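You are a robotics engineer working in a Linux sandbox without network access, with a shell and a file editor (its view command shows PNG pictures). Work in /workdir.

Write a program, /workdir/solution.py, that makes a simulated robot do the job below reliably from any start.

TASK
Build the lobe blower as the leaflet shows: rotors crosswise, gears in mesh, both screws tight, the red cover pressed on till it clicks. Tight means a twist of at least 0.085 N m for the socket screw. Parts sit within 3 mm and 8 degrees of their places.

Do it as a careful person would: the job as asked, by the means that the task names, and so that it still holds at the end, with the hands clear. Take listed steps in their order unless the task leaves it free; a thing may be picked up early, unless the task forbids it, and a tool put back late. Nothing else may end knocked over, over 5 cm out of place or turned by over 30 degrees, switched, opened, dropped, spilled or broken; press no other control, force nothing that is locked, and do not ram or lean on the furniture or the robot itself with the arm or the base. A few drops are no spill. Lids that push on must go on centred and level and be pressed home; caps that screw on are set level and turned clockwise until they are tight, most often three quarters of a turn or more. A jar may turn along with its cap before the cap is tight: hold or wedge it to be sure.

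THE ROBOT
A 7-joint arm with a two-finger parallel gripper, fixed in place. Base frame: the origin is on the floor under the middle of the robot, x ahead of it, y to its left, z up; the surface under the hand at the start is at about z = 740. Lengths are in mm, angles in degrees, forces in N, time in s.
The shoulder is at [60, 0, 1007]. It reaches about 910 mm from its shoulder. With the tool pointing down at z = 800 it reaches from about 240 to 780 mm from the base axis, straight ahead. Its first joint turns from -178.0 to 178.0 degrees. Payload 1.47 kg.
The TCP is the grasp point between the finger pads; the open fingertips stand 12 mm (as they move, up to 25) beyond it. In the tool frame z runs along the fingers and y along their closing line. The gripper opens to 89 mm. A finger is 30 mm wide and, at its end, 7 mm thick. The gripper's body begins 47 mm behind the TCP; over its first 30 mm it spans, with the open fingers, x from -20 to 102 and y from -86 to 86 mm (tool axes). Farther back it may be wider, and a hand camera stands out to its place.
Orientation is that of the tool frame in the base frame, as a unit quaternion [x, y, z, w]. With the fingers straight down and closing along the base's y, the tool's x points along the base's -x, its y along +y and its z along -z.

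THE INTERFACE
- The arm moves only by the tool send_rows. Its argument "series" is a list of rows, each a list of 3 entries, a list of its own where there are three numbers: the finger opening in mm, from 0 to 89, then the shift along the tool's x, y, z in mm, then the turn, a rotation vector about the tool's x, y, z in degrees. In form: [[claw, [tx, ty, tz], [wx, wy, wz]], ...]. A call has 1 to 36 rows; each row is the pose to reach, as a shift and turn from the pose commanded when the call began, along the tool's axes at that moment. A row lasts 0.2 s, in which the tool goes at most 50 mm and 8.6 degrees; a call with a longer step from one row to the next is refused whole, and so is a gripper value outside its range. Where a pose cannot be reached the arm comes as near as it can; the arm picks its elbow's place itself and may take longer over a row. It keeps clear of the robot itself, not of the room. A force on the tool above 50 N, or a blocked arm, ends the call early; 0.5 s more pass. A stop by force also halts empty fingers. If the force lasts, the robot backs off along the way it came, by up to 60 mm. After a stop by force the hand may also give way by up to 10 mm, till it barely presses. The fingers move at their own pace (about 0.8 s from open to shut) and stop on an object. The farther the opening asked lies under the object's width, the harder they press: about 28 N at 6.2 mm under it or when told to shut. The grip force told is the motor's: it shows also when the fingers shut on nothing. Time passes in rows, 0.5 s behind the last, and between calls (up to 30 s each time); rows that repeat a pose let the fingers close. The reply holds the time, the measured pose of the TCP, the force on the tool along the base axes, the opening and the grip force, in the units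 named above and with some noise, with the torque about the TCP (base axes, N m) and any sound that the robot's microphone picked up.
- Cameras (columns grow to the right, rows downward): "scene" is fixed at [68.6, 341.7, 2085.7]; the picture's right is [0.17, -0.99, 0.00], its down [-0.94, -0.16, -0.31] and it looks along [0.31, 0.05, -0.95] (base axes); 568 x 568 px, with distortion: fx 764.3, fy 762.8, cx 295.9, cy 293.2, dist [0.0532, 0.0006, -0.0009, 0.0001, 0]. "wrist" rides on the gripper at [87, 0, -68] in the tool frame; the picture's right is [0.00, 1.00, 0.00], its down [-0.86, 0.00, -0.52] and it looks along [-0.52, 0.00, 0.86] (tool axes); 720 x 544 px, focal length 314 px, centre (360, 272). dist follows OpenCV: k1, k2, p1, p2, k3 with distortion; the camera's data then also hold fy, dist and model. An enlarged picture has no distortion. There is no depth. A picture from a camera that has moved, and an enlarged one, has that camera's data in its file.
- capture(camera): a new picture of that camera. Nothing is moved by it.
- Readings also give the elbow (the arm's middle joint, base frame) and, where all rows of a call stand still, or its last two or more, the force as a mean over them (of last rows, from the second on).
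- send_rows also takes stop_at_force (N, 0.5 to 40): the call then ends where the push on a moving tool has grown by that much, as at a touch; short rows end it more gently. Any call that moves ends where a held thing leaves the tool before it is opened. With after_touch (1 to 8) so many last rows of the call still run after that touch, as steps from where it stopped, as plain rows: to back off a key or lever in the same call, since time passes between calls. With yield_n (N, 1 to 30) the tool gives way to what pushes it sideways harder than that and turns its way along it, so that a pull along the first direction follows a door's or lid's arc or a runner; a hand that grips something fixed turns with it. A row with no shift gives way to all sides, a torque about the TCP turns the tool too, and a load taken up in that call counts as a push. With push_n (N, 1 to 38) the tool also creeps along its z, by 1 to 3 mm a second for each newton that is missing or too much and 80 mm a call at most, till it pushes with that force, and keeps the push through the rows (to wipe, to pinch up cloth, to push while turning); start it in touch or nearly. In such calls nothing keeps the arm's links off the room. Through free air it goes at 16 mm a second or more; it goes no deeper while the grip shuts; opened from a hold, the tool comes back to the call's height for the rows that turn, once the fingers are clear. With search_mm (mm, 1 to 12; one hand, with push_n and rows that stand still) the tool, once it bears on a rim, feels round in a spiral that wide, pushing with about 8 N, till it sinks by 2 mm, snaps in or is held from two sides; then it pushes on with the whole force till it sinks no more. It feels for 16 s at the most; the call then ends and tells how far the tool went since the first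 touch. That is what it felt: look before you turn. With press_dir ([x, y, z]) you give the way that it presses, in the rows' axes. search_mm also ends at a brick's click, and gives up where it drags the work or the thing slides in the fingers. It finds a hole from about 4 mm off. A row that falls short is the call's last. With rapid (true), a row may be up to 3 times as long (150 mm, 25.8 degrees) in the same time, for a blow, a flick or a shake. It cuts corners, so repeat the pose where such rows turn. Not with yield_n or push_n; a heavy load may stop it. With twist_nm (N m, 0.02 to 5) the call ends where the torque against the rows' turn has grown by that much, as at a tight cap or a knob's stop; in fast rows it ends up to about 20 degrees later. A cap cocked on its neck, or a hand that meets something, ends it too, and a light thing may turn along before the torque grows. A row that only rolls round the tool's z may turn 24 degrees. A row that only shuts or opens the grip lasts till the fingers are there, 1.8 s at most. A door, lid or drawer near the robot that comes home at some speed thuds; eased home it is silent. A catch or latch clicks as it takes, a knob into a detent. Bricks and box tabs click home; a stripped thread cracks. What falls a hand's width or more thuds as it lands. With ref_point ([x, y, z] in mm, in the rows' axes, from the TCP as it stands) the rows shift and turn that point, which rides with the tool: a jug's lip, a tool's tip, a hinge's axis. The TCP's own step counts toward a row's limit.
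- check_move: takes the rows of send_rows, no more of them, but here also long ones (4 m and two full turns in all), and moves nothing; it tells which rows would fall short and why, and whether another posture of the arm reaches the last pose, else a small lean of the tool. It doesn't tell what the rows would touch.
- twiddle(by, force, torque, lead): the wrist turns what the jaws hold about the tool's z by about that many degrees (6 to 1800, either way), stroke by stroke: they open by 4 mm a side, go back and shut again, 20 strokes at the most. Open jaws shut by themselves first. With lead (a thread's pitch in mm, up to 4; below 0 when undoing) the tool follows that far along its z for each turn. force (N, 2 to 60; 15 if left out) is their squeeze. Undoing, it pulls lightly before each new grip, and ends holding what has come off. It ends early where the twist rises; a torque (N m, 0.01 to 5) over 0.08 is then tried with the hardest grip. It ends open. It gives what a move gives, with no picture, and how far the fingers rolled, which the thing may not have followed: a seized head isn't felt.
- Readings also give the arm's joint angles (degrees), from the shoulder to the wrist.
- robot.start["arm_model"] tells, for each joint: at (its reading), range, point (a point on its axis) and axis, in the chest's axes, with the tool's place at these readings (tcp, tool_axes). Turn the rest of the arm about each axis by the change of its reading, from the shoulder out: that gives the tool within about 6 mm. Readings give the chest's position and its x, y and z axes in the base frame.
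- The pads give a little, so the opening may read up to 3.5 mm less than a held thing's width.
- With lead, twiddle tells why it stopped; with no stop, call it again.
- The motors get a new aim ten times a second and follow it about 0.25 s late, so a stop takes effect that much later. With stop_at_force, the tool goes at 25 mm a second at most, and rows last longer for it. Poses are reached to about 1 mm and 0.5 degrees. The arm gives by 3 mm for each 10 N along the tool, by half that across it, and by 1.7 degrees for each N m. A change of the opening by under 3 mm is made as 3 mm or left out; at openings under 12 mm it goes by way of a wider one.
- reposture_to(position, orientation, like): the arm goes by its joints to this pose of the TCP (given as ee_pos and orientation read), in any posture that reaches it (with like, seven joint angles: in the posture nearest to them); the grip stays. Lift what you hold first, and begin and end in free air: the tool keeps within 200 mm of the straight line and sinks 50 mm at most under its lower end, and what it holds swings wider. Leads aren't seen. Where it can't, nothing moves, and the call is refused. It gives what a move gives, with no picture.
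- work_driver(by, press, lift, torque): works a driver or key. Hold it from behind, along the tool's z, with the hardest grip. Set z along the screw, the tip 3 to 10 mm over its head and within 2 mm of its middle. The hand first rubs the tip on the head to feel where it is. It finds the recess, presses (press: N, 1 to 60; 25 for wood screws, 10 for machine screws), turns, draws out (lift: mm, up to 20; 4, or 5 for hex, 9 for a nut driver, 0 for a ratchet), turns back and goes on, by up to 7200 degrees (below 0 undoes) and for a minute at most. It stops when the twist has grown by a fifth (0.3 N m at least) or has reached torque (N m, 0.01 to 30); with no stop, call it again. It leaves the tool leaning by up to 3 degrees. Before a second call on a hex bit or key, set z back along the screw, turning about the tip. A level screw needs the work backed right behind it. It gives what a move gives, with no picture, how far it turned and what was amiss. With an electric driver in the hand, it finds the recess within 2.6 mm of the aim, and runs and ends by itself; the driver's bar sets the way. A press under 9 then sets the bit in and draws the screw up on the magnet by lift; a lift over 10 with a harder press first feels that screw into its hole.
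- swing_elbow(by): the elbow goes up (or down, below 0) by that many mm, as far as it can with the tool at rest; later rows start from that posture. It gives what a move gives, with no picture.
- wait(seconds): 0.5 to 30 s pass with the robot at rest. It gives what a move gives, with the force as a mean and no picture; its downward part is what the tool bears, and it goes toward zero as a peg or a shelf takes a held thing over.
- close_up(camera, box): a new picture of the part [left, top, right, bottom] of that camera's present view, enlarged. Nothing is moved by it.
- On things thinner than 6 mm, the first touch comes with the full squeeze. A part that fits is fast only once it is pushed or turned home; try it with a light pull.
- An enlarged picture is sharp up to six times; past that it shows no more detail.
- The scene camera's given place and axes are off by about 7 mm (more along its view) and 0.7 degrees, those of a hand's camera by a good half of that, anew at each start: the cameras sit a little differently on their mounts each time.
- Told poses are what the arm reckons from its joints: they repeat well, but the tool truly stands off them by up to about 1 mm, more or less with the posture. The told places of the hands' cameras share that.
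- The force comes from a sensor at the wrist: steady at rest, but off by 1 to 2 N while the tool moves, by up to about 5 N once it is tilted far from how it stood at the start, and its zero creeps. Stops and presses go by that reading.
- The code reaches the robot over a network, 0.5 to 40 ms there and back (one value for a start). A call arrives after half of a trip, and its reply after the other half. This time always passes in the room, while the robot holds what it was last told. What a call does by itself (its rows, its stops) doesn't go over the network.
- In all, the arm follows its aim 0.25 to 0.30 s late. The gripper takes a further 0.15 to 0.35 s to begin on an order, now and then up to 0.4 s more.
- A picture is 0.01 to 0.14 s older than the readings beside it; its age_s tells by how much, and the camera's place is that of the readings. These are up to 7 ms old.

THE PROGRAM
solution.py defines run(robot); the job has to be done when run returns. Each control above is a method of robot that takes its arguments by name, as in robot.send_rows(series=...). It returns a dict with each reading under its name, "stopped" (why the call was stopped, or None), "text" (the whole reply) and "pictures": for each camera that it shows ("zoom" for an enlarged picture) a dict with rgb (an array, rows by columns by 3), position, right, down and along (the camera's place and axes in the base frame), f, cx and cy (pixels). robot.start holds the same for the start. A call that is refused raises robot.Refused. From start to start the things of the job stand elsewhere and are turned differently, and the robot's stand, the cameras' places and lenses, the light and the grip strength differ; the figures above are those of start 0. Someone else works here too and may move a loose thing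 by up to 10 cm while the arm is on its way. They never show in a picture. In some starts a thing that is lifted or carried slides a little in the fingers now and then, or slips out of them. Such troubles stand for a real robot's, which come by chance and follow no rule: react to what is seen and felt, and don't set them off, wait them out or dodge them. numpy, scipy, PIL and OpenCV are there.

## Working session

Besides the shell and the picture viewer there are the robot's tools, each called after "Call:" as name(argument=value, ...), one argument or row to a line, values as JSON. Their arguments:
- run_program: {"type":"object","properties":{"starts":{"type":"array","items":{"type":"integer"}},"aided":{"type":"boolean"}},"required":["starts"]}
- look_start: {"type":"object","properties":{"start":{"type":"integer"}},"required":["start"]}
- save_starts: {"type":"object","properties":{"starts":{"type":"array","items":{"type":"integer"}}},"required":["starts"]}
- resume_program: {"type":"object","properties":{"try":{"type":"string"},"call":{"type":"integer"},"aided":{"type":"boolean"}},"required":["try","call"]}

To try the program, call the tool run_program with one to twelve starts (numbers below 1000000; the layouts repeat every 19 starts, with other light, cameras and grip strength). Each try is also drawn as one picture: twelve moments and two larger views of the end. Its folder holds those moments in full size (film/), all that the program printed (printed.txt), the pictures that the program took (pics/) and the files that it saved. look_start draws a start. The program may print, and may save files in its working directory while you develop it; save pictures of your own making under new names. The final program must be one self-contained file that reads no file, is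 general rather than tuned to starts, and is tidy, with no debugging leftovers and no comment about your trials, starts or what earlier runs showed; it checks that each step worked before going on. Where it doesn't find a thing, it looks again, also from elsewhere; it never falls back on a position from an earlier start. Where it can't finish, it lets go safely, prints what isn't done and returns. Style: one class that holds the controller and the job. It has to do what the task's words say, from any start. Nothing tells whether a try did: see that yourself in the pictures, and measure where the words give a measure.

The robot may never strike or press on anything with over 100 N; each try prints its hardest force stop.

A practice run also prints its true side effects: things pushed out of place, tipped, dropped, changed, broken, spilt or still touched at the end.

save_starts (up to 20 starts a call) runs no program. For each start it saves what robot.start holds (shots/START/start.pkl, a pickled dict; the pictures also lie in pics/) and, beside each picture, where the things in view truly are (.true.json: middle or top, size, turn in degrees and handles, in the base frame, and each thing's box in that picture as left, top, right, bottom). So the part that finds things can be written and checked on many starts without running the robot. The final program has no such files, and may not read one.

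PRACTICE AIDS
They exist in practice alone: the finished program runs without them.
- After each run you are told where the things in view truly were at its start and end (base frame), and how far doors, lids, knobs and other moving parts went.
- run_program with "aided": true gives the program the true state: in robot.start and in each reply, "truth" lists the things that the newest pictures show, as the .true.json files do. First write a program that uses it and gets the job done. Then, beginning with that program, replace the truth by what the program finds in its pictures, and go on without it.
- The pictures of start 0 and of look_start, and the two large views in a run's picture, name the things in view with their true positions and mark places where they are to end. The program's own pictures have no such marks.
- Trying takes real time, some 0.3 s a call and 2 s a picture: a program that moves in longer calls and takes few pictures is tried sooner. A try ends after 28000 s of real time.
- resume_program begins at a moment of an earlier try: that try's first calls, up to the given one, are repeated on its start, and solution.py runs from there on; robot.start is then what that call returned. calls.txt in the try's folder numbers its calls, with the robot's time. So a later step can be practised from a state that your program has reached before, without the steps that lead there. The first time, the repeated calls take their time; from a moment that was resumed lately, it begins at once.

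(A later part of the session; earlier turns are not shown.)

View /workdir/pics/leaf.png

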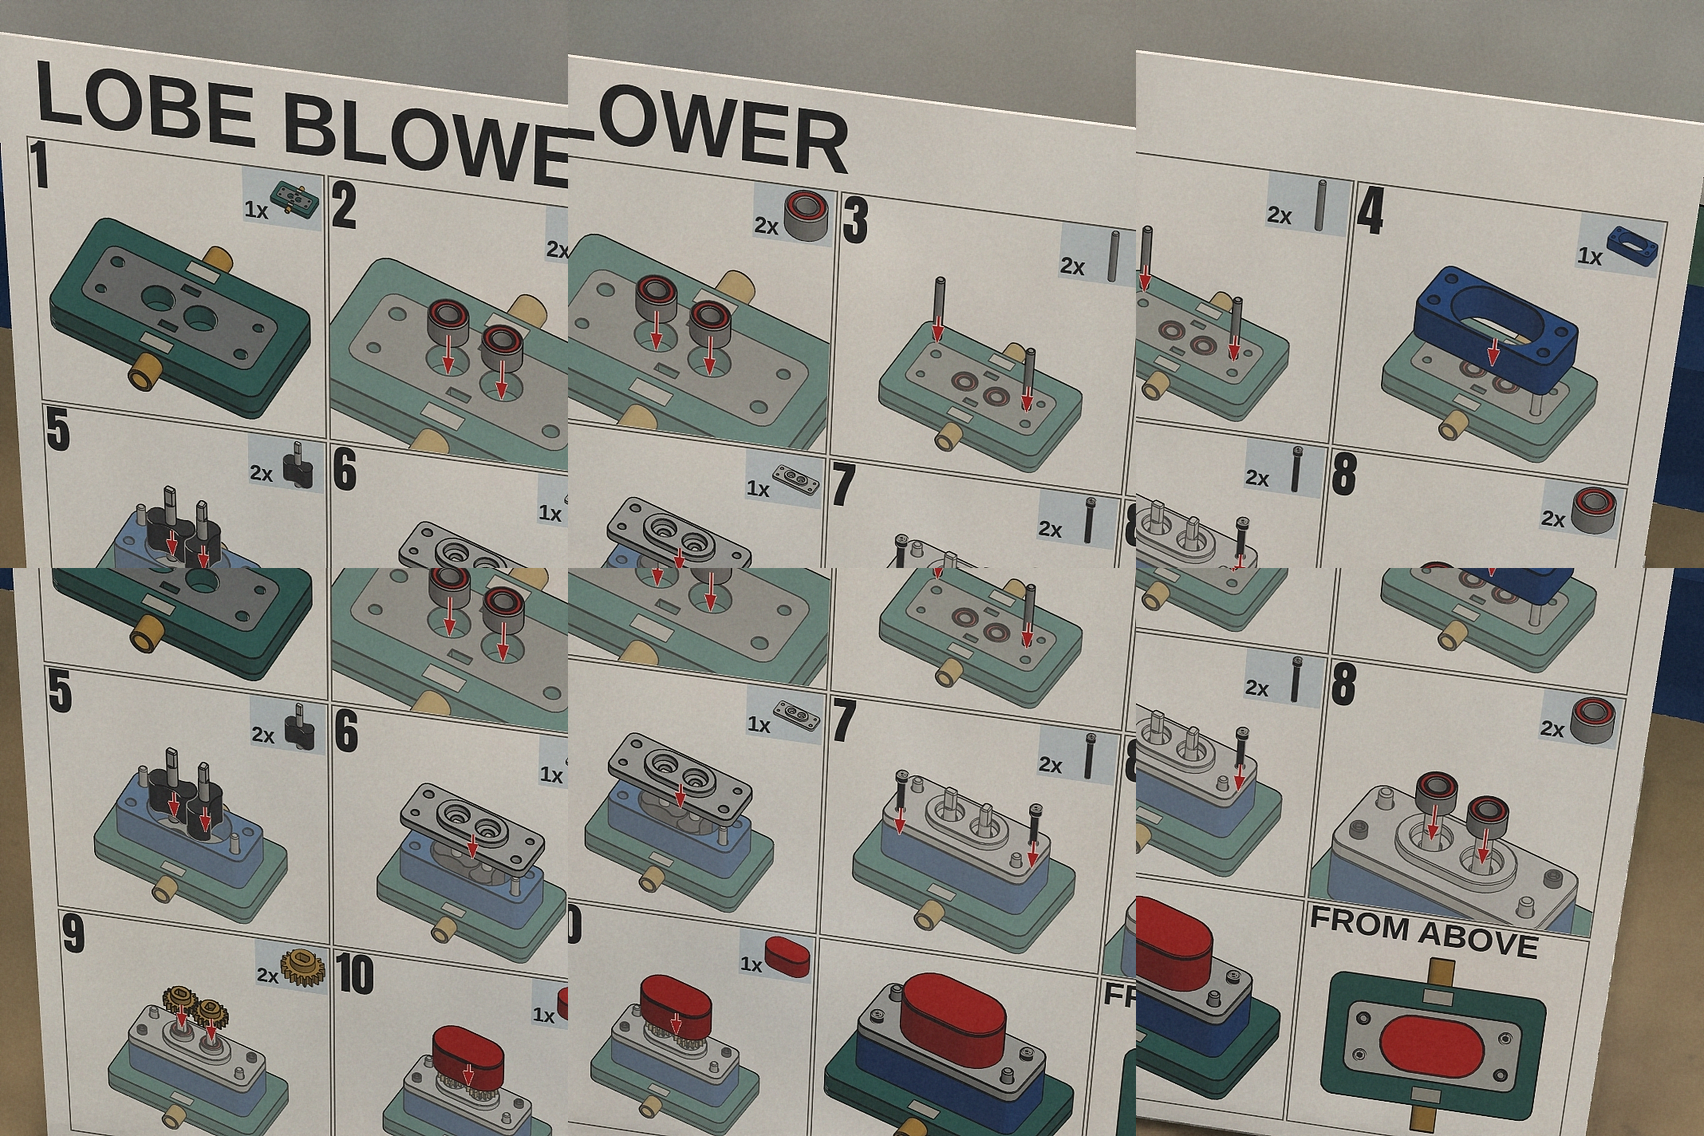

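```bash
cd /workdir && cat dev/x1.py dev/x2.py dev/x3.py; for r in 013 014 015 016; do echo == $r; cut -c1-330 runs/${r}_start5/printed.txt | tail -32; done | head -150
```

```text
def run(robot):
    s=X(robot); s.from_truth(robot.start['truth']); s.repose(from_polar(polar(s.base.pose)[0],400,1000,0))
    print('cal',s.calibrate(),s.eye[:3,3]-EYE[:3,3],turn_of(s.eye@inv(EYE)),xyz(s.base.pose)); s.mark(0)
    for b,(x,y) in zip(sorted(s.of('bearing'),key=lambda t:polar(t.pose)[1]),AXES):
        seat=s.take(b,7,22,flat(x,y,10),range(0,360,30),range(0,360,30)); s.over(seat,25)
        z=s.insert(seat,25,19,25); s.drop(22,seat,10); s.tips(19+z+15,20,35); s.truth(['bearing'])
    s.mark(1)
    for b,(x,y) in zip(s.of('dowel'),DOWEL_HOLES):
        seat=s.take(b,42,8,flat(x,y,10),range(0,360,30),range(0,360,30)); s.over(seat,25)
        z=s.insert(seat,25,0,25); s.inhand(); s.drop(8,seat,35); s.tips(z+72+2,70,35); s.truth(['dowel'])
    s.mark(2)
    seat=s.take(s.of('casing')[0],12,58,flat(0,0,25),(0,180),(0,180)); s.over(seat,85)
    s.insert(seat,83,70,10); s.down(seat,29,step=4); s.insert(seat,25,15,20); s.drop(58,seat,80); s.truth(['casing']); s.mark(3)
    for b,(x,y),a in zip(s.of('rotor'),AXES,(0,90)):
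        seat=s.take(b,60,10,flat(x,y,14.5,a),range(0,360,30),(0,180)); s.over(seat,85)
        s.down(seat,55,step=4); s.down(seat,30,step=3); s.insert(seat,25,5,15); s.drop(10,seat,60); s.truth(['rotor'])
    s.mark(4)
def run(robot):
    s=X(robot); s.from_truth(robot.start['truth']); s.repose(from_polar(0,400,1000,0)); log=[]
    for az,r,spin in((-5,330,0),(-12,430,60),(-18,560,0),(-18,690,90)):
        s.opening=0; P=from_polar(az,r,740+25+5,spin); s.travel(shifted(P,110*UP)); s.straight(P); s.settle(P); s.send([s.aim]*4); f0=s.force.copy(); m0=np.array(s.reply['wrist_torque']); e0=s.tool[:3,3]-s.aim[:3,3]; A=s.aim.copy()
        u,v=heading(az),heading(az+90); print('r',r,s.reply['joint angles'],e0)
        for a,b,c in[(0,0,4),(0,0,6),(0,0,8),(0,0,10),(0,0,12),(-2,0,12),(-4,0,12),(-4,2,12),(-4,-2,12),(-4,0,12),(-5,0,15),(-5,0,15),(-2,0,9),(0,0,0)]:
            T=shifted(A,a*u+b*v-c*UP); s.send([T]*3); Q=np.c_[u,v,UP]
            log.append((r,A,T,s.tool,s.force-f0,np.array(s.reply['wrist_torque'])-m0,s.reply['joint angles'],e0))
            if r in(430,690): print((a,b,c),'d',(s.tool[:3,3]-T[:3,3])@Q,turn_of(s.tool@inv(T))@Q,'F',(s.force-f0)@Q,(np.array(s.reply['wrist_torque'])-m0)@Q,s.reply['stopped'] or '')
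        s.straight(shifted(P,110*UP))
    pickle.dump(log,open('c.pkl','wb'))
def run(robot):
    s=X(robot); s.restore('/workdir/runs/010_start5/state4.pkl')
    seat=s.take(s.of('head plate')[0],2,58,flat(0,0,62),(0,180),(0,180),58); s.over(seat,106)
    s.insert(seat,104,96,10); s.down(seat,89,step=3); s.insert(seat,85,55,14); s.drop(58,seat,80); s.truth(['head plate']); s.mark(5)
    b=s.of('screw')[0]; x,y=SCREW_HOLES[0]
    seat=s.take(b,55.8,10,flat(x,y,17),range(0,360,30),range(0,360,30),10); s.over(seat,106)
    s.down(seat,78,step=4); s.insert(seat,72,66,6); s.down(seat,30,step=4); s.insert(seat,26,12,6); s.truth(['screw']); s.mark(6)
== 013
[ 25.88 395.78 844.94 112.59   0.    -0.  ]
shut t 677.9 [-53.35 -14.45  75.76 111.75 179.74] F [0.0, 0.6, -0.8] M [0.01, -0.08, 0.0] op 9.7 27.7 |  
turned t 682.1 [ -53.42  -15.15   75.56 -158.4   179.66] F [-0.1, -1.2, 2.3] M [0.01, -0.09, 0.01] op 8.8 27.9 |  
shut t 694.7 [-53.14 -15.21  75.86 112.48 179.68] F [0.7, 1.6, -0.3] M [0.06, -0.16, 0.01] op 10.1 28.1 |  
turned t 698.9 [ -53.12  -15.25   74.86 -158.1   179.49] F [-0.4, 0.8, 3.0] M [-0.08, -0.05, 0.02] op 10.1 28.2 |  
shut t 711.6 [-52.89 -15.25  74.56 111.76 179.51] F [-0.6, -0.4, 0.4] M [0.0, -0.06, 0.0] op 8.4 27.7 |  
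turned t 715.4 [ -52.94  -15.1    74.06 -158.1   179.59] F [0.0, 0.2, -0.7] M [-0.03, 0.0, 0.0] op 8.4 27.6 |  
shut t 728.1 [-53.29 -14.83  73.96 112.26 179.64] F [-1.4, -1.1, -0.5] M [-0.04, -0.05, 0.01] op 10.1 28.1 |  
turned t 732.2 [ -53.37  -15.25   73.06 -158.25  179.77] F [-2.1, -1.9, 0.6] M [-0.1, -0.06, 0.01] op 10.1 28.0 |  
shut t 744.9 [-53.32 -14.69  73.96 112.12 179.89] F [-0.9, 0.9, -0.3] M [-0.04, -0.1, 0.01] op 8.4 28.2 |  
turned t 746.8 [-53.04 -15.25  73.76   4.19 179.66] F [-1.0, 0.0, 0.4] M [-0.08, -0.01, -0.05] op 8.8 27.8 | stopped in row 7: the torque grew by the amount asked; the commanded pose is now the measured one 
(4, 0.04) (8, 0.1) (12, 0.07) (16, 0.09) (20, 0.07) (24, 0.08) (28, 0.07) (32, 0.07) (36, 0.07) (40, 0.06) (44, 0.04) (48, 0.03) (52, -0.01) (56, -0.02) 
open t 770.4 [-52.31 -14.67  72.66 -51.48 179.64] F [-0.6, 0.1, -0.6] M [0.0, -0.09, 0.0] op 16.4 0.0 |  
   truth socket screw [-52.97 -14.77  47.02] 144.59072795619784 0 [17. 78.]
STATE 8 t 771.4
== 014
shut t 779.3 [-53.45 -14.95  71.96 -47.97 179.66] F [-0.4, -0.5, -0.4] M [0.0, -0.03, -0.02] op 9.7 27.9 |  
0.01/9.7/72.0 -0.02/9.2/72.0 -0.05/9.2/72.1 -0.04/8.8/72.1 0.01/8.8/72.3 0.06/8.4/72.4 0.05/8.8/72.8 0.06/8.8/72.9 0.09/9.2/73.0 0.08/9.2/73.1 0.08/9.7/73.1 0.08/9.7/73.1 0.09/9.7/73.2 0.05/9.7/73.2 0.04/10.1/73.2 0.07/10.1/73.2 
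   truth socket screw [-52.97 -14.77  47.02] 141.59072795619784 0 [17. 78.]
shut t 818.8 [-52.48 -14.63  72.96  41.99 179.89] F [0.4, -0.7, -0.6] M [0.02, -0.08, 0.02] op 9.2 28.3 |  
0.05/9.7/73.0 0.05/9.7/73.0 0.08/9.7/73.0 0.06/9.7/73.1 0.07/9.7/73.1 0.05/10.1/73.1 0.04/10.1/73.1 0.03/10.1/73.2 0.00/10.1/73.2 0.03/9.7/73.2 -0.02/9.7/73.2 -0.01/9.7/73.2 -0.02/9.2/73.2 -0.03/9.2/73.0 -0.03/9.2/73.1 -0.01/8.8/73.2 
   truth socket screw [-52.97 -14.77  47.02] 141.59072795619784 0 [17. 78.]
t: 858.4 ee_pos: [416.6, 172.3, 838.6] orientation: [0.936, -0.353, -0.003, -0.001] wrist_force: [-0.8, 0.4, -0.2] mean force: [-0.68, 0.33, -0.25] wrist_torque: [-0.06, -0.12, 0.0] opening: 16.0 gripper_force: 0.0 joint angles: [18.8, -1.7, 6.9, 142.4, 0.8, 39.4, 66.4] elbow: [99.1, 20.0, 1301.1] chest position: [-0.0, 0.1, 100
   truth socket screw [-52.97 -14.77  47.02] 140.59072795619784 0 [17. 78.]
STATE 9 t 879.3
== 015
 seen [ 0.23 -0.1  -0.36 -0.    0.03] 0.9193548387096774
 grip t 889.1 [661.   158.9  826.   -15.06 180.  ] F [-0.3, -0.5, -0.2] M [0.08, -0.05, 0.01] op 8.4 27.8 |  
 lifted t 892.1 [660.5  158.6  931.4  -15.06 180.  ] F [0.1, -0.1, -0.7] M [0.03, 0.02, 0.01] op 8.4 27.4 |  
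 inhand [-0.52 -0.12  0.18] [ 0.01 -0.87 -0.  ] 0.92
 base [-0.18 -0.5   0.16 -0.2   0.01] 0.92
 inhand [-0.47 -0.12  0.06] [ 0.01 -0.95 -0.  ] 0.96
 down t 904.0 [ 52.27  15.26  66.1  -30.5    0.11] F [-0.5, 0.1, -0.3] M [-0.01, -0.07, 0.01] op 8.4 28.0 |  
 down t 906.8 [ 52.27  15.26  29.8  -30.5    0.11] F [-0.6, -0.3, -0.5] M [0.04, -0.08, 0.01] op 8.4 27.8 |  
 down t 908.7 [ 53.01  15.27  22.4  -30.5    0.  ] F [0.3, 0.6, 0.1] M [-0.03, -0.08, 0.01] op 8.4 28.3 | stopped in row 6: the force on the tool changed by as much as was asked; the commanded pose now lies on the row's line, as far along as the tool got 
   truth socket screw [-52.53 -14.58  46.86] 140.7883842053268 0 [17. 78.]
   truth socket screw [53.72 15.59 52.86] -30.21161579467318 0 [23. 84.]
STATE 10 t 911.6
key plan (30.0, 30.0)
 seen [-0.22 -0.05 -0.88 -0.09  0.  ] 0.896551724137931
 grip t 922.9 [706.6  113.1  866.5   44.92 179.74] F [-0.3, 0.2, 0.2] M [0.02, -0.09, 0.01] op 14.1 27.9 |  
 lifted t 925.9 [706.2  113.   971.5   44.92 179.89] F [-0.5, -0.2, -1.3] M [0.04, -0.06, 0.01] op 14.1 27.8 |  
 inhand [-0.46  0.46  0.2 ] [-0.32 -0.17  0.23] 0.89
 base [-0.01  0.08 -0.15  0.06  0.01] 0.92
 inhand [-0.42  0.45 -0.08] [-0.29 -0.26  0.23] 0.9
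STATE 11 t 931.0
pre t 936.0 [52.1  14.35 91.03 -0.05  0.39] F [-0.5, 0.6, -1.4] M [-0.08, -0.08, 0.01] op 14.1 28.2 |  
wd t 992.9 [54.14 17.52 82.55 68.9   1.05] F [-2.5, -0.8, 4.4] M [-0.06, 0.01, 0.01] op 14.1 27.8 | the bit has found no recess 
: 2, the hardest at 54 N turned: 0.0 stopped: the bit has found no recess
   truth socket screw [-52.57 -14.6   47.01] 140.72868870805507 0 [17. 78.]
   truth socket screw [53.71 15.46 53.01] -145.27131129194495 0 [22. 83.]
   truth hex key [ 54.16  16.36 140.01] 68.72868870805505 1 [ 83. 198.]
wd t 1054.5 [  51.     14.68   83.55 -132.39    1.05] F [-0.4, 0.1, -1.2] M [-0.02, -0.05, 0.0] op 14.1 28.0 |  
: 2, the hardest at 54 N turned: 101.0
   truth socket screw [-52.57 -14.6   47.01] 140.72868870805507 0 [17. 78.]
   truth socket screw [53.71 15.46 53.01] 77.72868870805507 0 [22. 83.]
   truth hex key [ 52.82  15.9  142.01] -132.27131129194495 1 [ 85. 199.]
STATE 12 t 1054.5
== 016
 inhand [-0.42  0.45 -0.08] [-0.27 -0.27  0.2 ] 0.9
screw [-52.22 -14.37  16.99   0.     0.  ] 0.5925925925925926
 inhand [ 3.56  0.18 -1.29] [-0.08  1.28 -0.29] 0.64
(0, 0) [ 0.75 -0.24] 78.4 78.4/4/0.00 78.3/4/0.00 78.3/4/0.02 78.4/4/0.01 78.4/4/0.01 78.4/4/0.02 78.4/4/0.00 78.4/5/0.01 [ 0.25 -0.11]
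(0.6, 0) [1.23 0.43] 78.5 78.5/6/0.01 78.5/5/0.01 78.5/5/0.01 78.5/6/0.01 78.5/6/0.01 78.2/6/0.00 78.4/7/0.00 78.5/7/0.00 [0.8  1.14]
(-0.6, 0) [-0.37  1.8 ] 78.4 78.4/6/0.01 78.4/6/0.00 78.3/6/0.00 78.4/6/0.00 78.5/6/0.00 78.5/6/0.01 78.3/6/0.00 78.3/7/0.00 [-0.28  1.07]
(0, 0.8) [-0.05  0.1 ] 78.3 78.3/6/0.01 78.4/6/0.01 78.4/6/0.01 78.4/6/0.00 78.3/7/0.01 78.3/7/0.00 78.3/7/0.01 78.4/7/0.02 [ 0.7  -0.11]
(0, -0.8) [-0.14 -1.54] 78.3 78.3/7/0.00 78.3/6/0.00 78.4/6/0.01 78.4/6/0.02 78.4/6/0.01 78.4/7/0.02 77.3/4/0.01 77.1/5/0.01 [ 2.81 -1.31]
(1.2, 0) [ 1.17 -0.23] 78.3 78.3/5/0.00 78.4/6/0.01 77.1/4/0.00 77.0/4/0.00 75.4/2/0.02 75.4/1/0.23 [ 2.74 -0.03]
(-1.2, 0) [-1.09  0.13] 78.1 78.1/6/0.01 78.1/6/0.00 78.1/4/0.00 78.4/5/0.01 78.4/5/0.00 78.4/5/0.00 78.4/5/0.00 78.4/5/0.00 [ 0.61 -0.46]
(0, 1.5) [-0.79  1.13] 78.3 78.4/4/-0.01 78.2/5/0.01 78.2/5/0.01 78.3/5/0.00 78.3/4/0.01 78.3/5/0.00 78.3/5/0.01 78.3/5/0.01 [-0.01  0.73]
   truth socket screw [-52.57 -14.6   47.01] 135.72868870805507 0 [17. 78.]
   truth socket screw [53.71 15.46 53.01] -30.271311291944954 0 [23. 84.]
   truth hex key [-54.36 -13.72 145.01] -36.271311291944954 1 [ 87. 202.]
```

```bash
cd /workdir && grep -v -E '^ (grip|lifted|seen|base)|plan' runs/010_start5/printed.txt | cut -c1-420 | head -48; echo; cut -c1-300 runs/017_start5/printed.txt | head -14
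```

```text
cal 0.10851701395583091 [-1.14  3.38  2.28] [-0.01 -0.24 -0.09] [457.02 209.59 739.86  26.41   0.  ]
STATE 0 t 40.4
 inhand [-0.86 -0.15  0.58] [ 0.04 -0.44  0.01] 0.94
 inhand [-0.85 -0.15  0.55] [-0.09 -0.44  0.  ] 0.92
 pre t 63.7 [-15.88   0.13  28.11 120.16   0.2 ] F [-0.1, 0.3, -0.6] M [-0.06, -0.01, 0.01] op 21.6 21.9 |  
   7.0:0(0.4,0.3,1.0) 5.4:1(0.5,0.2,0.9) 4.5:3(0.5,0.4,0.8) 4.4:6(0.7,0.4,0.5) 2.5:8(0.2,0.2,0.4) 2.4:13(0.2,0.2,1.8) 0.7:15(0.5,0.4,0.4) -0.5:16(0.3,0.3,1.0)
 pressed t 73.2 [-15.79  -0.14  18.51 120.16   0.2 ] F [0.9, 0.0, 15.4] M [0.09, 0.02, 0.01] op 21.6 22.4 |  
 eased t 75.2 [-15.86  -0.2   18.51 120.16   0.22] F [0.3, 0.4, -0.1] M [0.05, -0.03, 0.01] op 21.6 21.9 |  
   15.2:0(0.6,0.2,0.2) 14.7:5(0.4,0.3,1.9) 14.6:8(0.3,0.3,1.5) 14.3:13(0.1,0.2,2.5) 14.2:18(0.3,0.1,2.1) 11.9:18(0.3,0.4,0.6) 10.0:17(0.3,0.2,1.3) 7.8:18(0.1,0.2,0.5) 6.0:18(0.1,0.4,0.8) 4.9:21(0.1,0.2,1.9) 4.9:26(0.2,0.2,4.8) 4.9:30(0.3,0.3,3.2) 4.9:40(0.2,0.4,9.0)
 pressed t 101.3 [-16.27  -0.26  25.13   0.2  179.77] F [-8.1, -4.1, 39.1] M [0.18, -0.35, -0.07] op 0.0 22.5 |  
 eased t 103.7 [-16.4   -1.43  25.33   0.2  179.77] F [0.2, -0.3, 0.5] M [0.04, -0.01, 0.0] op 0.0 22.4 |  
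   truth sealed bearing [-15.68   0.48  17.39] 120.5967568668575 0 [10. 25.]
 inhand [-0.84 -0.15  1.  ] [ 0.01 -0.31 -0.01] 0.92
 inhand [-0.89 -0.18  1.06] [-0.2  -0.33 -0.01] 0.91
 pre t 133.1 [ 16.06  -0.25  28.38 -30.14   0.11] F [-0.1, 0.0, -0.7] M [0.01, -0.02, 0.0] op 21.6 21.5 |  
   7.0:-0(0.2,0.4,0.9) 5.2:0(0.2,0.4,0.3) 5.0:4(0.4,0.2,1.8) 4.1:6(0.4,0.3,0.7) 2.6:7(0.5,0.4,1.4) 2.4:12(0.3,0.2,2.5) 1.3:13(0.5,0.2,0.9) 0.5:14(0.2,0.2,1.0) -0.8:16(0.1,0.2,1.4)
 pressed t 143.8 [ 16.1   -0.11  18.18 -30.02   0.17] F [1.2, 0.4, 14.8] M [0.08, -0.02, 0.01] op 21.6 22.3 |  
 eased t 145.7 [ 16.01  -0.06  18.08 -30.02   0.17] F [0.1, -0.4, 0.0] M [0.11, 0.02, 0.09] op 21.6 21.6 |  
   14.5:0(0.1,0.1,0.3) 14.2:4(0.1,0.0,2.0) 14.2:8(0.2,0.3,0.9) 14.1:13(0.3,0.1,1.8) 12.8:15(0.8,0.4,0.6) 10.9:16(0.3,0.2,0.5) 9.0:15(0.4,0.2,0.4) 7.3:15(0.2,0.3,1.3) 5.5:16(0.0,0.4,0.6) 5.0:21(0.4,0.3,3.2) 5.0:23(0.4,0.3,1.0) 5.0:26(0.4,0.3,1.6) 5.0:32(0.3,0.2,0.2) 5.0:38(0.3,0.3,2.9)
 pressed t 169.0 [ 15.88  -0.1   25.1   -0.19 179.89] F [-2.6, -1.5, 37.6] M [0.33, -0.34, -0.02] op 0.0 22.1 |  
 eased t 171.4 [ 15.78  -0.65  25.1   -0.19 179.31] F [0.2, 0.2, 0.4] M [-0.02, 0.01, 0.0] op 0.0 22.2 |  
   truth sealed bearing [-15.51   0.59  17.26] 120.57537325429843 0 [10. 25.]
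   truth sealed bearing [15.8   0.66 18.26] -30.424626745701573 0 [10. 25.]
STATE 1 t 173.0
 inhand [-0.04  0.    0.27] [ 0.08 -0.05  0.  ] 0.91
 inhand [-0.2  -0.14  0.39] [0.2  0.03 0.  ] 0.97
 pre t 198.5 [ -53.07   14.64   27.96 -120.12    0.36] F [-0.3, -0.4, 0.1] M [0.06, -0.04, 0.0] op 8.0 28.0 |  
   26.0:-0(0.8,0.3,0.4) 23.7:-0(0.8,0.3,0.5) 22.2:-0(0.3,0.2,1.2) 22.2:4(0.5,0.4,0.9) 22.0:9(0.3,0.3,1.1) 19.5:10(0.5,0.4,1.7) 17.0:9(0.4,0.3,0.8) 17.0:13(0.3,0.3,0.9) 15.7:16(0.3,0.4,0.7) 13.6:16(0.5,0.4,1.1) 11.6:16(0.1,0.3,0.3) 9.8:16(0.3,0.3,0.4) 9.7:19(0.1,0.3,1.1) 6.8:19(0.1,0.1,2.3) 4.8:20(0.3,0.2,0.4) 4.5:22(0.3,0.2,0.5) 1.0:21(0.2,0.3,2.0) 0.3:22(0.3,0.2,0.8)
 pressed t 219.8 [ -52.65   14.81    0.26 -120.12    0.2 ] F [0.3, 0.1, 21.6] M [0.06, 0.04, 0.0] op 8.0 28.0 |  
 eased t 222.0 [ -52.66   14.85    0.26 -120.12    0.27] F [0.4, 0.2, 0.7] M [0.01, 0.0, 0.01] op 8.0 28.5 |  
 inhand [-0.67 -0.02 -1.  ] [0.09 0.07 0.  ] 0.69
   11.2:2(2.1,0.1,3.1) 11.2:8(2.1,0.3,3.0) 11.2:14(2.1,0.3,2.0)
 pressed t 237.7 [-50.86  15.4   81.32  -0.07 179.53] F [0.4, 0.0, 0.9] M [0.06, 0.0, 0.01] op 0.0 21.6 | stopped in row 3: the force on the tool passed its limit at 54 N (the readings are from after the stop); the commanded pose is now the measured one 
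 eased t 239.9 [-48.61  15.87  81.92  -0.07 179.77] F [0.4, 0.4, 1.3] M [0.03, -0.06, 0.01] op 0.0 22.5 |  
   truth dowel pin [-51.79  14.86  46.08] -119.42355270749663 2 [10. 82.]
 inhand [ 0.08 -0.17  0.12] [0.31 0.03 0.01] 0.96
 inhand [ 0.02 -0.09  0.12] [0.23 0.06 0.01] 0.91
 pre t 264.2 [  53.74  -14.82   27.92 -119.86    0.2 ] F [-0.1, -0.4, -0.4] M [0.06, -0.01, 0.01] op 8.0 27.4 |  
   25.5:0(0.6,0.5,0.3) 23.8:1(0.1,0.6,1.0) 21.8:1(0.4,0.4,1.3) 21.8:5(0.1,0.3,1.7) 21.0:7(0.1,0.1,0.4) 19.9:7(0.3,0.1,1.7) 17.7:8(0.3,0.1,1.0) 17.1:10(0.4,0.1,1.2) 16.7:12(0.7,0.3,0.7) 14.3:12(0.3,0.2,1.0) 10.9:12(0.3,0.0,0.9) 9.8:13(0.4,0.2,0.3) 9.7:15(0.3,0.2,0.9) 9.7:20(0.6,0.4,1.6) 7.8:23(0.4,0.3,0.4) 4.4:19(0.2,0.4,2.0) 4.4:22(0.2,0.5,0.5) 0.4:20(0.3,0.4,1.7) -0.7:21(0.1,0.2,0.2)
 pressed t 286.8 [  52.9   -15.     -0.68 -120.22    0.09] F [-0.2, -0.6, 21.0] M [-0.09, 0.03, 0.01] op 8.0 27.8 |  
 eased t 289.0 [  53.04  -15.     -0.67 -120.33    0.34] F [0.4, -0.2, 0.2] M [0.03, 0.0, 0.0] op 8.0 27.7 |  
 inhand [-0.23 -0.14  0.  ] [0.23 0.04 0.01] 0.78
   11.3:3(1.1,0.3,0.7) 11.3:7(1.2,0.2,2.0) 11.3:11(1.1,0.5,1.7)
 pressed t 304.5 [ 54.37 -14.75  81.27  -0.18 178.96] F [-0.6, 0.3, 3.2] M [-0.05, 0.06, 0.01] op 0.0 21.8 | stopped in row 3: the force on the tool passed its limit at 53 N (the readings are from after the stop); the commanded pose is now the measured one 
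 eased t 306.9 [ 57.23 -15.3   81.27  -0.18 179.19] F [-0.5, -0.5, 2.6] M [-0.01, 0.08, 0.01] op 0.0 21.8 |  
   truth dowel pin [-51.69  14.99  45.83] -119.41473153046492 2 [10. 82.]
   truth dowel pin [ 54.38 -14.25  45.83] -120.41473153046492 2 [10. 82.]
STATE 2 t 308.1

 inhand [-0.42  0.45 -0.09] [-0.28 -0.27  0.21] 0.89
(0, 0) [0.75 1.13] 75.6 75.8/5/0.00 75.9/5/0.01 76.0/5/0.00 75.7/4/0.01 73.6/-0/0.00 73.6/1/0.22 [-0.24  0.04]
(0.6, 0) [-0.58 -0.14] 75.9 75.8/6/0.00 75.9/5/0.01 75.9/5/0.01 75.8/5/0.00 75.7/6/-0.02 73.3/0/0.21 [-0.17 -0.24]
(-0.6, 0) [-0.16 -0.49] 75.6 75.7/7/0.02 75.8/7/0.02 75.8/7/0.00 75.7/7/-0.01 75.3/7/-0.01 72.9/1/0.19 [0.01 0.36]
(0, 0.8) [-1.19  0.36] 75.2 75.4/6/0.00 75.5/6/0.00 75.5/6/0.00 75.4/5/0.00 75.4/5/-0.02 73.3/1/0.17 [-0.24  0.19]
(0, -0.8) [-1.23 -0.7 ] 75.2 75.6/7/0.00 75.4/7/0.01 75.4/7/0.00 75.4/7/0.00 75.2/7/0.00 73.0/1/0.17 [-0.09 -0.73]
(1.4, 0) [0.63 0.51] 75.1 75.3/5/0.00 75.3/5/0.02 75.3/6/0.00 75.4/5/0.01 75.2/6/-0.01 72.9/1/0.20 [-0.29 -0.31]
(-1.2, 0) [-1.79 -0.02] 76.6 76.6/6/-0.01 75.7/5/0.00 75.5/4/0.01 75.3/3/0.00 75.1/4/0.00 73.5/0/0.12 73.5/1/0.28 [0.05 0.08]
(0, 1.5) [-0.03  1.01] 73.2 73.2/5/0.21 [0.08 0.3 ]
(0, -1.3) [-0.67 -1.61] 76.4 76.5/6/0.00 76.4/5/0.00 76.6/5/0.00 76.6/5/0.00 76.6/5/0.00 76.5/4/0.00 76.5/5/0.00 76.5/5/0.00 [ 1.62 -1.42]
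(2, 0) [ 1.84 -0.57] 76.4 76.4/6/0.00 76.4/6/0.00 76.4/6/0.00 76.4/6/-0.01 76.4/6/0.01 76.4/6/0.00 76.4/6/0.00 76.4/7/-0.01 [4.25 1.01]
   truth socket screw [-52.57 -14.6   47.01] 126.72868870805507 0 [17. 78.]
   truth socket screw [53.71 15.46 53.01] -30.271311291944954 0 [23. 84.]
   truth hex key [-49.89 -13.69 144.01] -36.271311291944954 1 [ 86. 201.]
```

```bash
cd /workdir && for r in 018 019 020; do grep -v -E '^ (grip|lifted|seen|base|down|pre )|plan' runs/${r}_start5/printed.txt | cut -c1-460; done; tail -30 runs/020_start5/calls.txt | cut -c1-150 | head -8
```

```text
 inhand [-0.42  0.45 -0.09] [-0.28 -0.27  0.21] 0.89
   32.3:-0(0.1,0.6,0.4) 30.5:-1(0.4,0.3,0.4) 27.9:-0(0.4,0.3,0.5) 26.2:0(0.8,0.3,1.3) 23.8:-0(0.4,0.2,0.5) 22.3:0(0.4,0.2,0.6) 20.2:-0(0.5,0.2,0.5) 17.9:-0(0.3,0.2,2.0) 16.2:-0(0.4,0.2,0.2) 14.0:-0(0.1,0.3,0.4) 12.2:-0(0.7,0.2,0.4) 9.9:-0(0.4,0.3,0.2) 8.3:-0(0.7,0.3,0.6) 5.8:-0(0.8,0.3,0.7) 3.6:-0(0.8,0.3,0.4) 2.3:0(0.8,0.3,0.5) 2.3:4(0.8,0.1,1.8) 2.3:6(0.7,0.3,1.9)
 pressed t 961.4 [ 181.66 -198.2     4.32   18.68    0.32] F [-2.0, -0.9, 5.5] M [-0.07, 0.03, -0.01] op 14.1 28.2 |  
[{'name': 'hex key', 'centre': [706.0, 111.0, 802.0], 'size': [72.0, 14.0, 114.0], 'yaw': 45.0, 'tilt': 3, 'foot_top_z': [743.0, 861.0], 'handles': [[704.0, 109.0, 850.0]]}] [707.1 112.9 745.   45.    0. ]
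STATE 12 t 966.1
 inhand [-0.48 -0.12  0.83] [-0.07 -0.28 -0.  ] 0.86
 inhand [-0.63 -0.19  0.94] [-0.04 -0.42 -0.  ] 0.91
   9.3:0(0.6,0.3,0.2) 7.9:0(0.2,0.3,0.3) 5.8:1(0.4,0.4,0.4) 3.4:0(0.2,0.5,0.6) 1.1:0(0.4,0.1,0.2) 0.1:1(0.3,0.1,0.2)
 pressed t 1003.2 [-15.74   0.19  96.15 -89.95   0.11] F [-0.8, 0.0, -0.6] M [0.01, -0.11, 0.0] op 21.6 27.7 |  
 eased t 1005.2 [-15.99   0.29  97.05 -89.95   0.41] F [-0.5, 0.3, -0.8] M [-0.03, -0.08, 0.0] op 21.6 27.9 |  
   20.7:0(0.4,0.2,0.5) 19.5:0(0.3,0.2,0.4) 17.0:0(0.5,0.5,0.3) 14.8:-0(0.3,0.4,0.3) 14.5:2(0.1,0.3,2.2) 13.2:6(0.7,0.2,0.7) 12.7:10(0.8,0.2,1.3) 11.6:11(0.7,0.1,0.5) 11.6:14(0.6,0.2,1.0) 11.1:19(0.8,0.4,1.2) 8.2:19(0.6,0.3,1.8) 7.4:21(0.6,0.1,0.9) 7.4:24(0.6,0.1,1.6) 7.4:29(0.6,0.1,2.0) 7.4:31(0.6,0.1,2.5)
 pressed t 1030.3 [-15.94   0.66  72.45 -89.95   0.11] F [-3.0, 0.5, 30.4] M [-0.16, 0.01, -0.16] op 21.6 27.8 |  
 eased t 1032.5 [-16.24   1.06  72.55 -89.95   0.16] F [1.8, 0.0, -0.1] M [-0.04, -0.05, 0.01] op 21.6 27.7 |  
   truth sealed bearing [-15.69   1.41  84.25] -90.30738721863729 0 [76. 92.]
   truth lobe rotor [-16.14   0.51  59.25] 179.69261278136275 0 [ 13. 104.]
   truth lobe rotor [16.07  0.21 58.25] 89.6926127813627 0 [ 13. 104.]
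 inhand [-1.21 -0.17  0.81] [-0.1  -0.25 -0.  ] 0.91
 inhand [-1.24 -0.17  0.83] [-0.09 -0.26 -0.01] 0.88
   8.8:-0(0.2,0.5,0.1) 6.5:0(0.2,0.4,0.4) 4.7:0(0.4,0.2,0.6) 2.6:1(0.1,0.6,1.1) 0.3:-0(0.1,0.2,1.0) 0.4:0(0.1,0.2,0.6) -3.4:0(0.3,0.3,0.4)
 pressed t 1064.5 [15.73  0.4  92.61 -0.03  0.32] F [-0.2, 0.2, -1.2] M [-0.04, -0.1, 0.01] op 22.1 28.1 |  
 eased t 1066.5 [15.73  0.4  92.81 -0.03  0.32] F [-0.2, 0.3, -0.7] M [-0.11, -0.12, 0.01] op 22.1 27.9 |  
   20.5:0(0.3,0.2,0.8) 19.6:-1(0.6,0.3,1.5) 17.4:0(0.4,0.5,0.6) 15.7:-0(0.1,0.1,1.4) 14.8:3(0.4,0.2,0.7) 14.8:7(0.5,0.2,1.1) 14.4:11(0.6,0.1,0.6) 13.9:13(0.4,0.2,1.5) 13.5:19(0.6,0.2,1.8) 10.5:18(0.8,0.3,2.2) 8.1:19(0.6,0.2,0.6) 7.0:20(0.6,0.1,0.9) 7.0:23(0.6,0.0,0.1) 7.0:28(0.6,0.1,1.6) 7.0:30(0.7,0.2,0.8)
 pressed t 1091.4 [16.58  0.37 72.01 -0.03  0.16] F [-1.0, 1.8, 29.5] M [-0.18, -0.28, 0.01] op 22.5 28.0 |  
 eased t 1093.8 [16.22  0.36 72.32 -0.5   0.62] F [0.1, 1.2, -0.2] M [-0.01, -0.04, 0.01] op 22.1 27.9 |  
   truth sealed bearing [-15.73   1.72  84.11] -90.24729421974493 0 [76. 91.]
   truth sealed bearing [16.03  0.56 87.11] 1.75270578025507 4 [78. 95.]
   truth lobe rotor [-16.17   0.83  58.11] 179.75270578025504 0 [ 13. 104.]
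   truth lobe rotor [16.03  0.56 58.11] 90.75270578025504 0 [ 13. 104.]
STATE 13 t 1096.6
   16.4:-0(0.7,0.4,0.2) 14.7:1(0.4,0.4,0.2) 13.6:2(0.8,0.4,1.2) 13.3:5(0.7,0.3,1.4) 11.2:8(0.7,0.2,0.5) 11.1:10(0.7,0.2,0.9) 8.9:12(0.8,0.2,1.1) 7.8:13(0.6,0.3,1.6) 6.7:15(0.8,0.2,0.2)
 pressed t 1116.6 [ 15.11   1.03  86.97   0.1  179.64] F [-0.8, 0.0, 0.8] M [0.01, -0.06, 0.02] op 13.2 0.0 | stopped in row 3: the force on the tool passed its limit at 50 N (the readings are from after the stop); the commanded pose is now the measured one 
 eased t 1118.6 [ 17.35   1.17  86.97   0.1  179.74] F [-0.7, -0.1, -0.9] M [0.01, -0.11, 0.0] op 13.2 0.2 |  
   truth sealed bearing [-15.73   1.72  84.11] -90.24729421974493 0 [76. 91.]
   truth sealed bearing [16.47  1.46 79.11] 0.7527057802550701 0 [72. 87.]
   truth lobe rotor [-16.17   0.83  58.11] 179.75270578025504 0 [ 13. 104.]
   truth lobe rotor [16.03  0.56 58.11] 90.75270578025504 0 [ 13. 104.]
   12.7:-0(0.4,0.3,0.3) 11.5:3(0.5,0.4,1.7) 11.5:5(0.4,0.4,0.6) 11.4:10(0.5,0.2,0.5) 11.4:15(0.8,0.4,1.3) 11.1:19(0.6,0.1,1.3) 9.0:21(0.5,0.2,1.3) 8.9:24(0.7,0.2,1.7) 6.8:25(1.0,0.4,1.4) 6.8:30(0.8,0.2,2.2) 6.8:34(0.7,0.1,0.7) 6.8:36(0.7,0.1,1.6)
 pressed t 1142.7 [-15.41   0.34  86.87  -0.12 180.  ] F [-1.9, 0.3, 34.8] M [0.08, 0.01, 0.0] op 9.7 6.3 |  
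 eased t 1145.2 [-15.86  -0.06  86.77   0.24 179.49] F [-0.9, -0.3, 0.4] M [-0.03, -0.01, 0.01] op 12.4 0.1 |  
   truth sealed bearing [-15.73   1.72  79.11] -90.24729421974493 0 [72. 87.]
   truth sealed bearing [16.47  1.46 79.11] 0.7527057802550701 0 [72. 87.]
   truth lobe rotor [-16.17   0.83  58.11] 179.75270578025504 0 [ 13. 104.]
   truth lobe rotor [16.03  0.56 58.11] 90.75270578025504 0 [ 13. 104.]
STATE 14 t 1153.1
 inhand [-0.46 -0.18  0.83] [-0.03  0.25  0.09] 0.7
 inhand [-0.47 -0.17  0.8 ] [-0.06 -0.02 -0.12] 0.61
   20.4:0(0.2,0.2,0.6) 18.2:-0(0.3,0.1,0.4) 17.3:-0(0.3,0.3,0.8) 14.6:-0(0.4,0.6,0.4) 12.4:-0(0.1,0.6,0.8) 10.9:0(0.1,0.2,0.8) 8.7:-0(0.1,0.2,1.0) 6.4:0(0.4,0.2,0.7) 4.5:0(0.4,0.3,0.9) 2.9:1(0.3,0.3,0.6) 2.9:5(0.4,0.6,1.8) 2.9:9(0.4,0.1,3.0) 2.8:12(0.3,0.2,2.9)
 pressed t 1190.6 [ -15.97    0.35   86.84 -179.88    0.11] F [-3.0, -0.3, 10.8] M [-0.08, -0.07, -0.01] op 19.9 27.4 |  
 eased t 1192.6 [ -16.11    0.3    86.84 -179.88    0.11] F [-1.1, -0.4, -0.6] M [0.03, -0.1, 0.0] op 19.9 27.6 |  
   truth lobe rotor [-16.5    0.45  58.11] 179.74309776443306 0 [ 13. 104.]
   truth timing gear [-16.5    0.45  95.11] 179.74309776443306 0 [ 87. 104.]
   truth lobe rotor [15.7   0.18 58.11] 90.74309776443306 0 [ 13. 104.]
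 inhand [-0.94 -0.09  0.99] [-0.2   0.18  0.06] 0.8
 inhand [-0.58 -0.16  0.63] [ 0.03  0.46 -0.12] 0.77
   21.1:-0(0.7,0.5,0.4) 19.4:0(0.7,0.4,1.1) 16.7:-0(0.2,0.1,1.0) 15.1:-0(0.3,0.2,0.5) 12.5:-1(0.3,0.4,0.5) 10.4:-0(0.4,0.1,0.2) 8.9:-0(0.4,0.1,0.4) 6.5:0(0.0,0.2,0.9) 4.6:-0(0.2,0.6,0.8) 2.7:1(0.4,0.2,0.3) 2.7:4(0.3,0.2,0.8) 2.7:9(0.5,0.5,1.1) 2.7:12(0.5,0.3,1.5) 2.7:12(0.5,0.2,0.4)
 pressed t 1238.2 [ 16.49  -0.06  86.73 -90.02   0.2 ] F [-0.2, 0.2, 10.9] M [-0.03, -0.11, -0.05] op 19.9 28.2 |  
 eased t 1240.2 [ 16.     0.04  86.73 -90.02   0.21] F [0.3, 0.1, -0.3] M [0.0, -0.08, 0.0] op 19.9 28.1 |  
   truth lobe rotor [-16.02   0.62  57.89] 179.7420944399655 0 [ 13. 104.]
   truth timing gear [-16.02   0.62  94.89] 179.7420944399655 0 [ 87. 104.]
   truth lobe rotor [16.18  0.34 57.89] 90.74209443996551 0 [ 13. 104.]
   truth timing gear [16.18  0.34 94.89] -89.25790556003452 0 [ 87. 104.]
STATE 15 t 1242.8
 inhand [-0.26  0.16  0.36] [-0.26 -0.09 -0.09] 0.99
 inhand [ 0.1   0.24 -0.05] [-0.44  0.05  0.34] 0.94
   8.8:0(0.9,0.2,0.1) 6.5:-0(0.7,0.3,0.1) 4.5:-0(0.7,0.2,0.2) 3.0:-0(0.4,0.2,0.2) 0.7:-0(0.4,0.5,0.4) -0.2:-0(0.5,0.2,0.1)
 pressed t 1278.9 [ -0.43   0.1   95.82 179.81   0.09] F [-0.4, 0.3, -1.2] M [-0.04, -0.06, 0.0] op 46.4 27.7 |  
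 eased t 1280.9 [ -0.48   0.01  95.72 179.81   0.09] F [-0.7, 0.5, -1.2] M [-0.07, -0.11, 0.0] op 46.4 27.3 |  
   14.6:-0(0.3,0.2,0.4) 12.5:0(0.5,0.3,0.7) 10.5:-0(0.3,0.4,1.0) 9.0:-1(0.7,0.3,1.5) 7.3:0(0.5,0.3,0.7) 7.0:3(0.3,0.3,2.1) 6.9:9(0.4,0.3,1.1) 6.7:13(0.4,0.2,0.5) 5.9:17(0.6,0.2,0.7)!0001, 1.0]] heard: snap stops so far: 3, the hardest at 54 N 5.8:19(0.6,0.2,1.0)
 pressed t 1296.3 [  0.34   0.46  71.82 179.81   0.16] F [-1.8, 0.5, 18.4] M [0.01, 0.13, -0.02] op 46.4 28.1 |  
 eased t 1298.3 [  0.34   0.46  71.92 179.81   0.16] F [0.0, 0.4, -0.9] M [0.05, -0.1, 0.0] op 46.4 28.2 |  
   truth gear cover [-0.23  0.93 91.12] 179.61983041571034 0 [ 72. 110.]
STATE 16 t 1301.1
   9.4:0(0.9,0.0,0.2) 7.5:-0(0.8,0.0,0.3) 5.8:2(0.4,0.0,1.3) 5.7:6(0.4,0.2,1.9) 5.6:10(0.4,0.2,1.6) 5.5:15(0.5,0.3,1.4) 5.4:20(0.5,0.2,3.0) 5.4:24(0.4,0.2,2.6) 5.3:28(0.4,0.3,2.2) 5.3:33(0.4,0.1,2.3) 5.3:38(0.6,0.3,2.2) 5.2:41(0.6,0.2,2.6)
 pressed t 1320.8 [  0.77   0.52 109.16  -0.14 179.68] F [-2.6, -0.1, 39.4] M [-0.05, -0.09, 0.01] op 0.0 22.5 |  
 eased t 1323.4 [  0.81   0.44 109.77  -0.03 179.38] F [0.2, 0.2, 0.4] M [0.01, 0.02, -0.01] op 0.0 21.9 |  
   truth timing gear [-16.33  -0.01  95.12] 179.61983041571034 0 [ 87. 104.]
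   truth timing gear [15.87 -0.36 95.12] -90.38016958428965 0 [ 87. 104.]
   truth gear cover [-0.23  0.93 91.12] 179.61983041571034 0 [ 72. 110.]
STATE 17 t 1324.4
1011 1292.8 s send_rows
1012 1294.0 s send_rows
1013 1295.1 s send_rows
1014 1296.3 s send_rows
1015 1297.3 s send_rows
1016 1298.3 s send_rows
1017 1299.7 s send_rows
1018 1301.1 s send_rows
```

```bash
cd /workdir && for r in 012 013; do awk '/^def run\(robot\)/{f=1} f' runs/${r}_start5/solution.py; done; cut -c1-260 runs/012_start5/printed.txt | tail -22
```

```text
def run(robot):
    s=X(robot); s.restore('/workdir/runs/011_start5/state6.pkl'); print(s.reply['joint angles'])
    for k in range(3):
        s.read(robot.twiddle(by=360,force=20,torque=.12,lead=1)); s.say('tw',s.grip); print(s.reply['joint angles']); s.truth(['screw'])
    s.aim=s.tool; s.opening=18; s.mark(7)
def run(robot):
    s=X(robot); s.restore('/workdir/runs/012_start5/state7.pkl'); s.held.pose=s.base.pose@flat(-53,-15,20); s.held=None
    tip=flat(0,0,fingertip(10)); x,y=SCREW_HOLES[0]; a0=np.degrees(np.arctan2(15,37))
    def P(z,a): return s.base.pose@flat(x,y,z+fingertip(10),a)@FINGERS_DOWN
    a=a0+90; print(polar(P(80,a)))
    def roll(z0,a1,z1,a2,step=22,**kw):
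        n=int(abs(a2-a1)/step)+1; return s.send([P(z0+(z1-z0)*k/n,a1+(a2-a1)*k/n) for k in range(1,n+1)]+[P(z1,a2)],**kw)
    s.straight(shifted(s.aim,10*UP)); s.straight(P(85,a)); top=81
    for k in range(6):
        z=max(top-4.8,73.2); s.opening=16; s.straight(P(z,a),4); s.settle(s.aim); s.set_opening(0); s.say('shut',tip); z1=max(z-.75,73)
        st=roll(z,a,z1,a-270,twist_nm=.06); s.say('turned',tip); top-=.75
        if st:
            b=yaw_of(inv(s.base.pose)@s.tool); b=a-(a-b)%360
            for j in range(14):
                s.send([P(z1,b-4*j-4)]*5); print((4*j+4,s.reply['wrist_torque'][2]),end=' ')
            s.set_opening(16); s.say('\nopen',tip); s.straight(shifted(s.aim,14*UP)); break
        s.set_opening(16); s.straight(P(84,a-270)); roll(84,a-270,84,a)
    s.truth(['screw']); s.mark(8)
[19.7, -2.9, 6.2, 142.5, 0.4, 40.2, 58.6]
tw t 607.5 [ -52.98  -15.35   24.42 -120.06    0.34] F [-0.8, -0.3, -0.4] M [0.05, -0.11, 0.0] op 16.8 0.0 |  
[16.0, -2.8, 10.0, 142.6, 0.4, 40.0, 59.0]
   truth socket screw [-52.97 -14.77  53.02] -116.40927204380215 0 [22. 83.]
tw t 636.0 [ -52.02  -16.43   23.82 -120.27    0.51] F [-0.5, 0.0, -0.4] M [0.0, -0.08, 0.0] op 15.5 0.0 |  
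[14.1, -2.9, 11.8, 142.8, 0.7, 39.5, 58.8]
   truth socket screw [-52.97 -14.77  52.02] -115.40927204380215 0 [21. 82.]
tw t 664.7 [ -52.3   -16.01   22.33 -120.64    0.83] F [-0.5, 0.3, -0.5] M [-0.04, -0.08, 0.01] op 15.5 0.1 |  
[13.1, -2.9, 13.0, 143.2, 0.4, 38.9, 59.5]
   truth socket screw [-52.97 -14.77  51.02] -112.40927204380215 0 [20. 81.]
STATE 7 t 664.7
```

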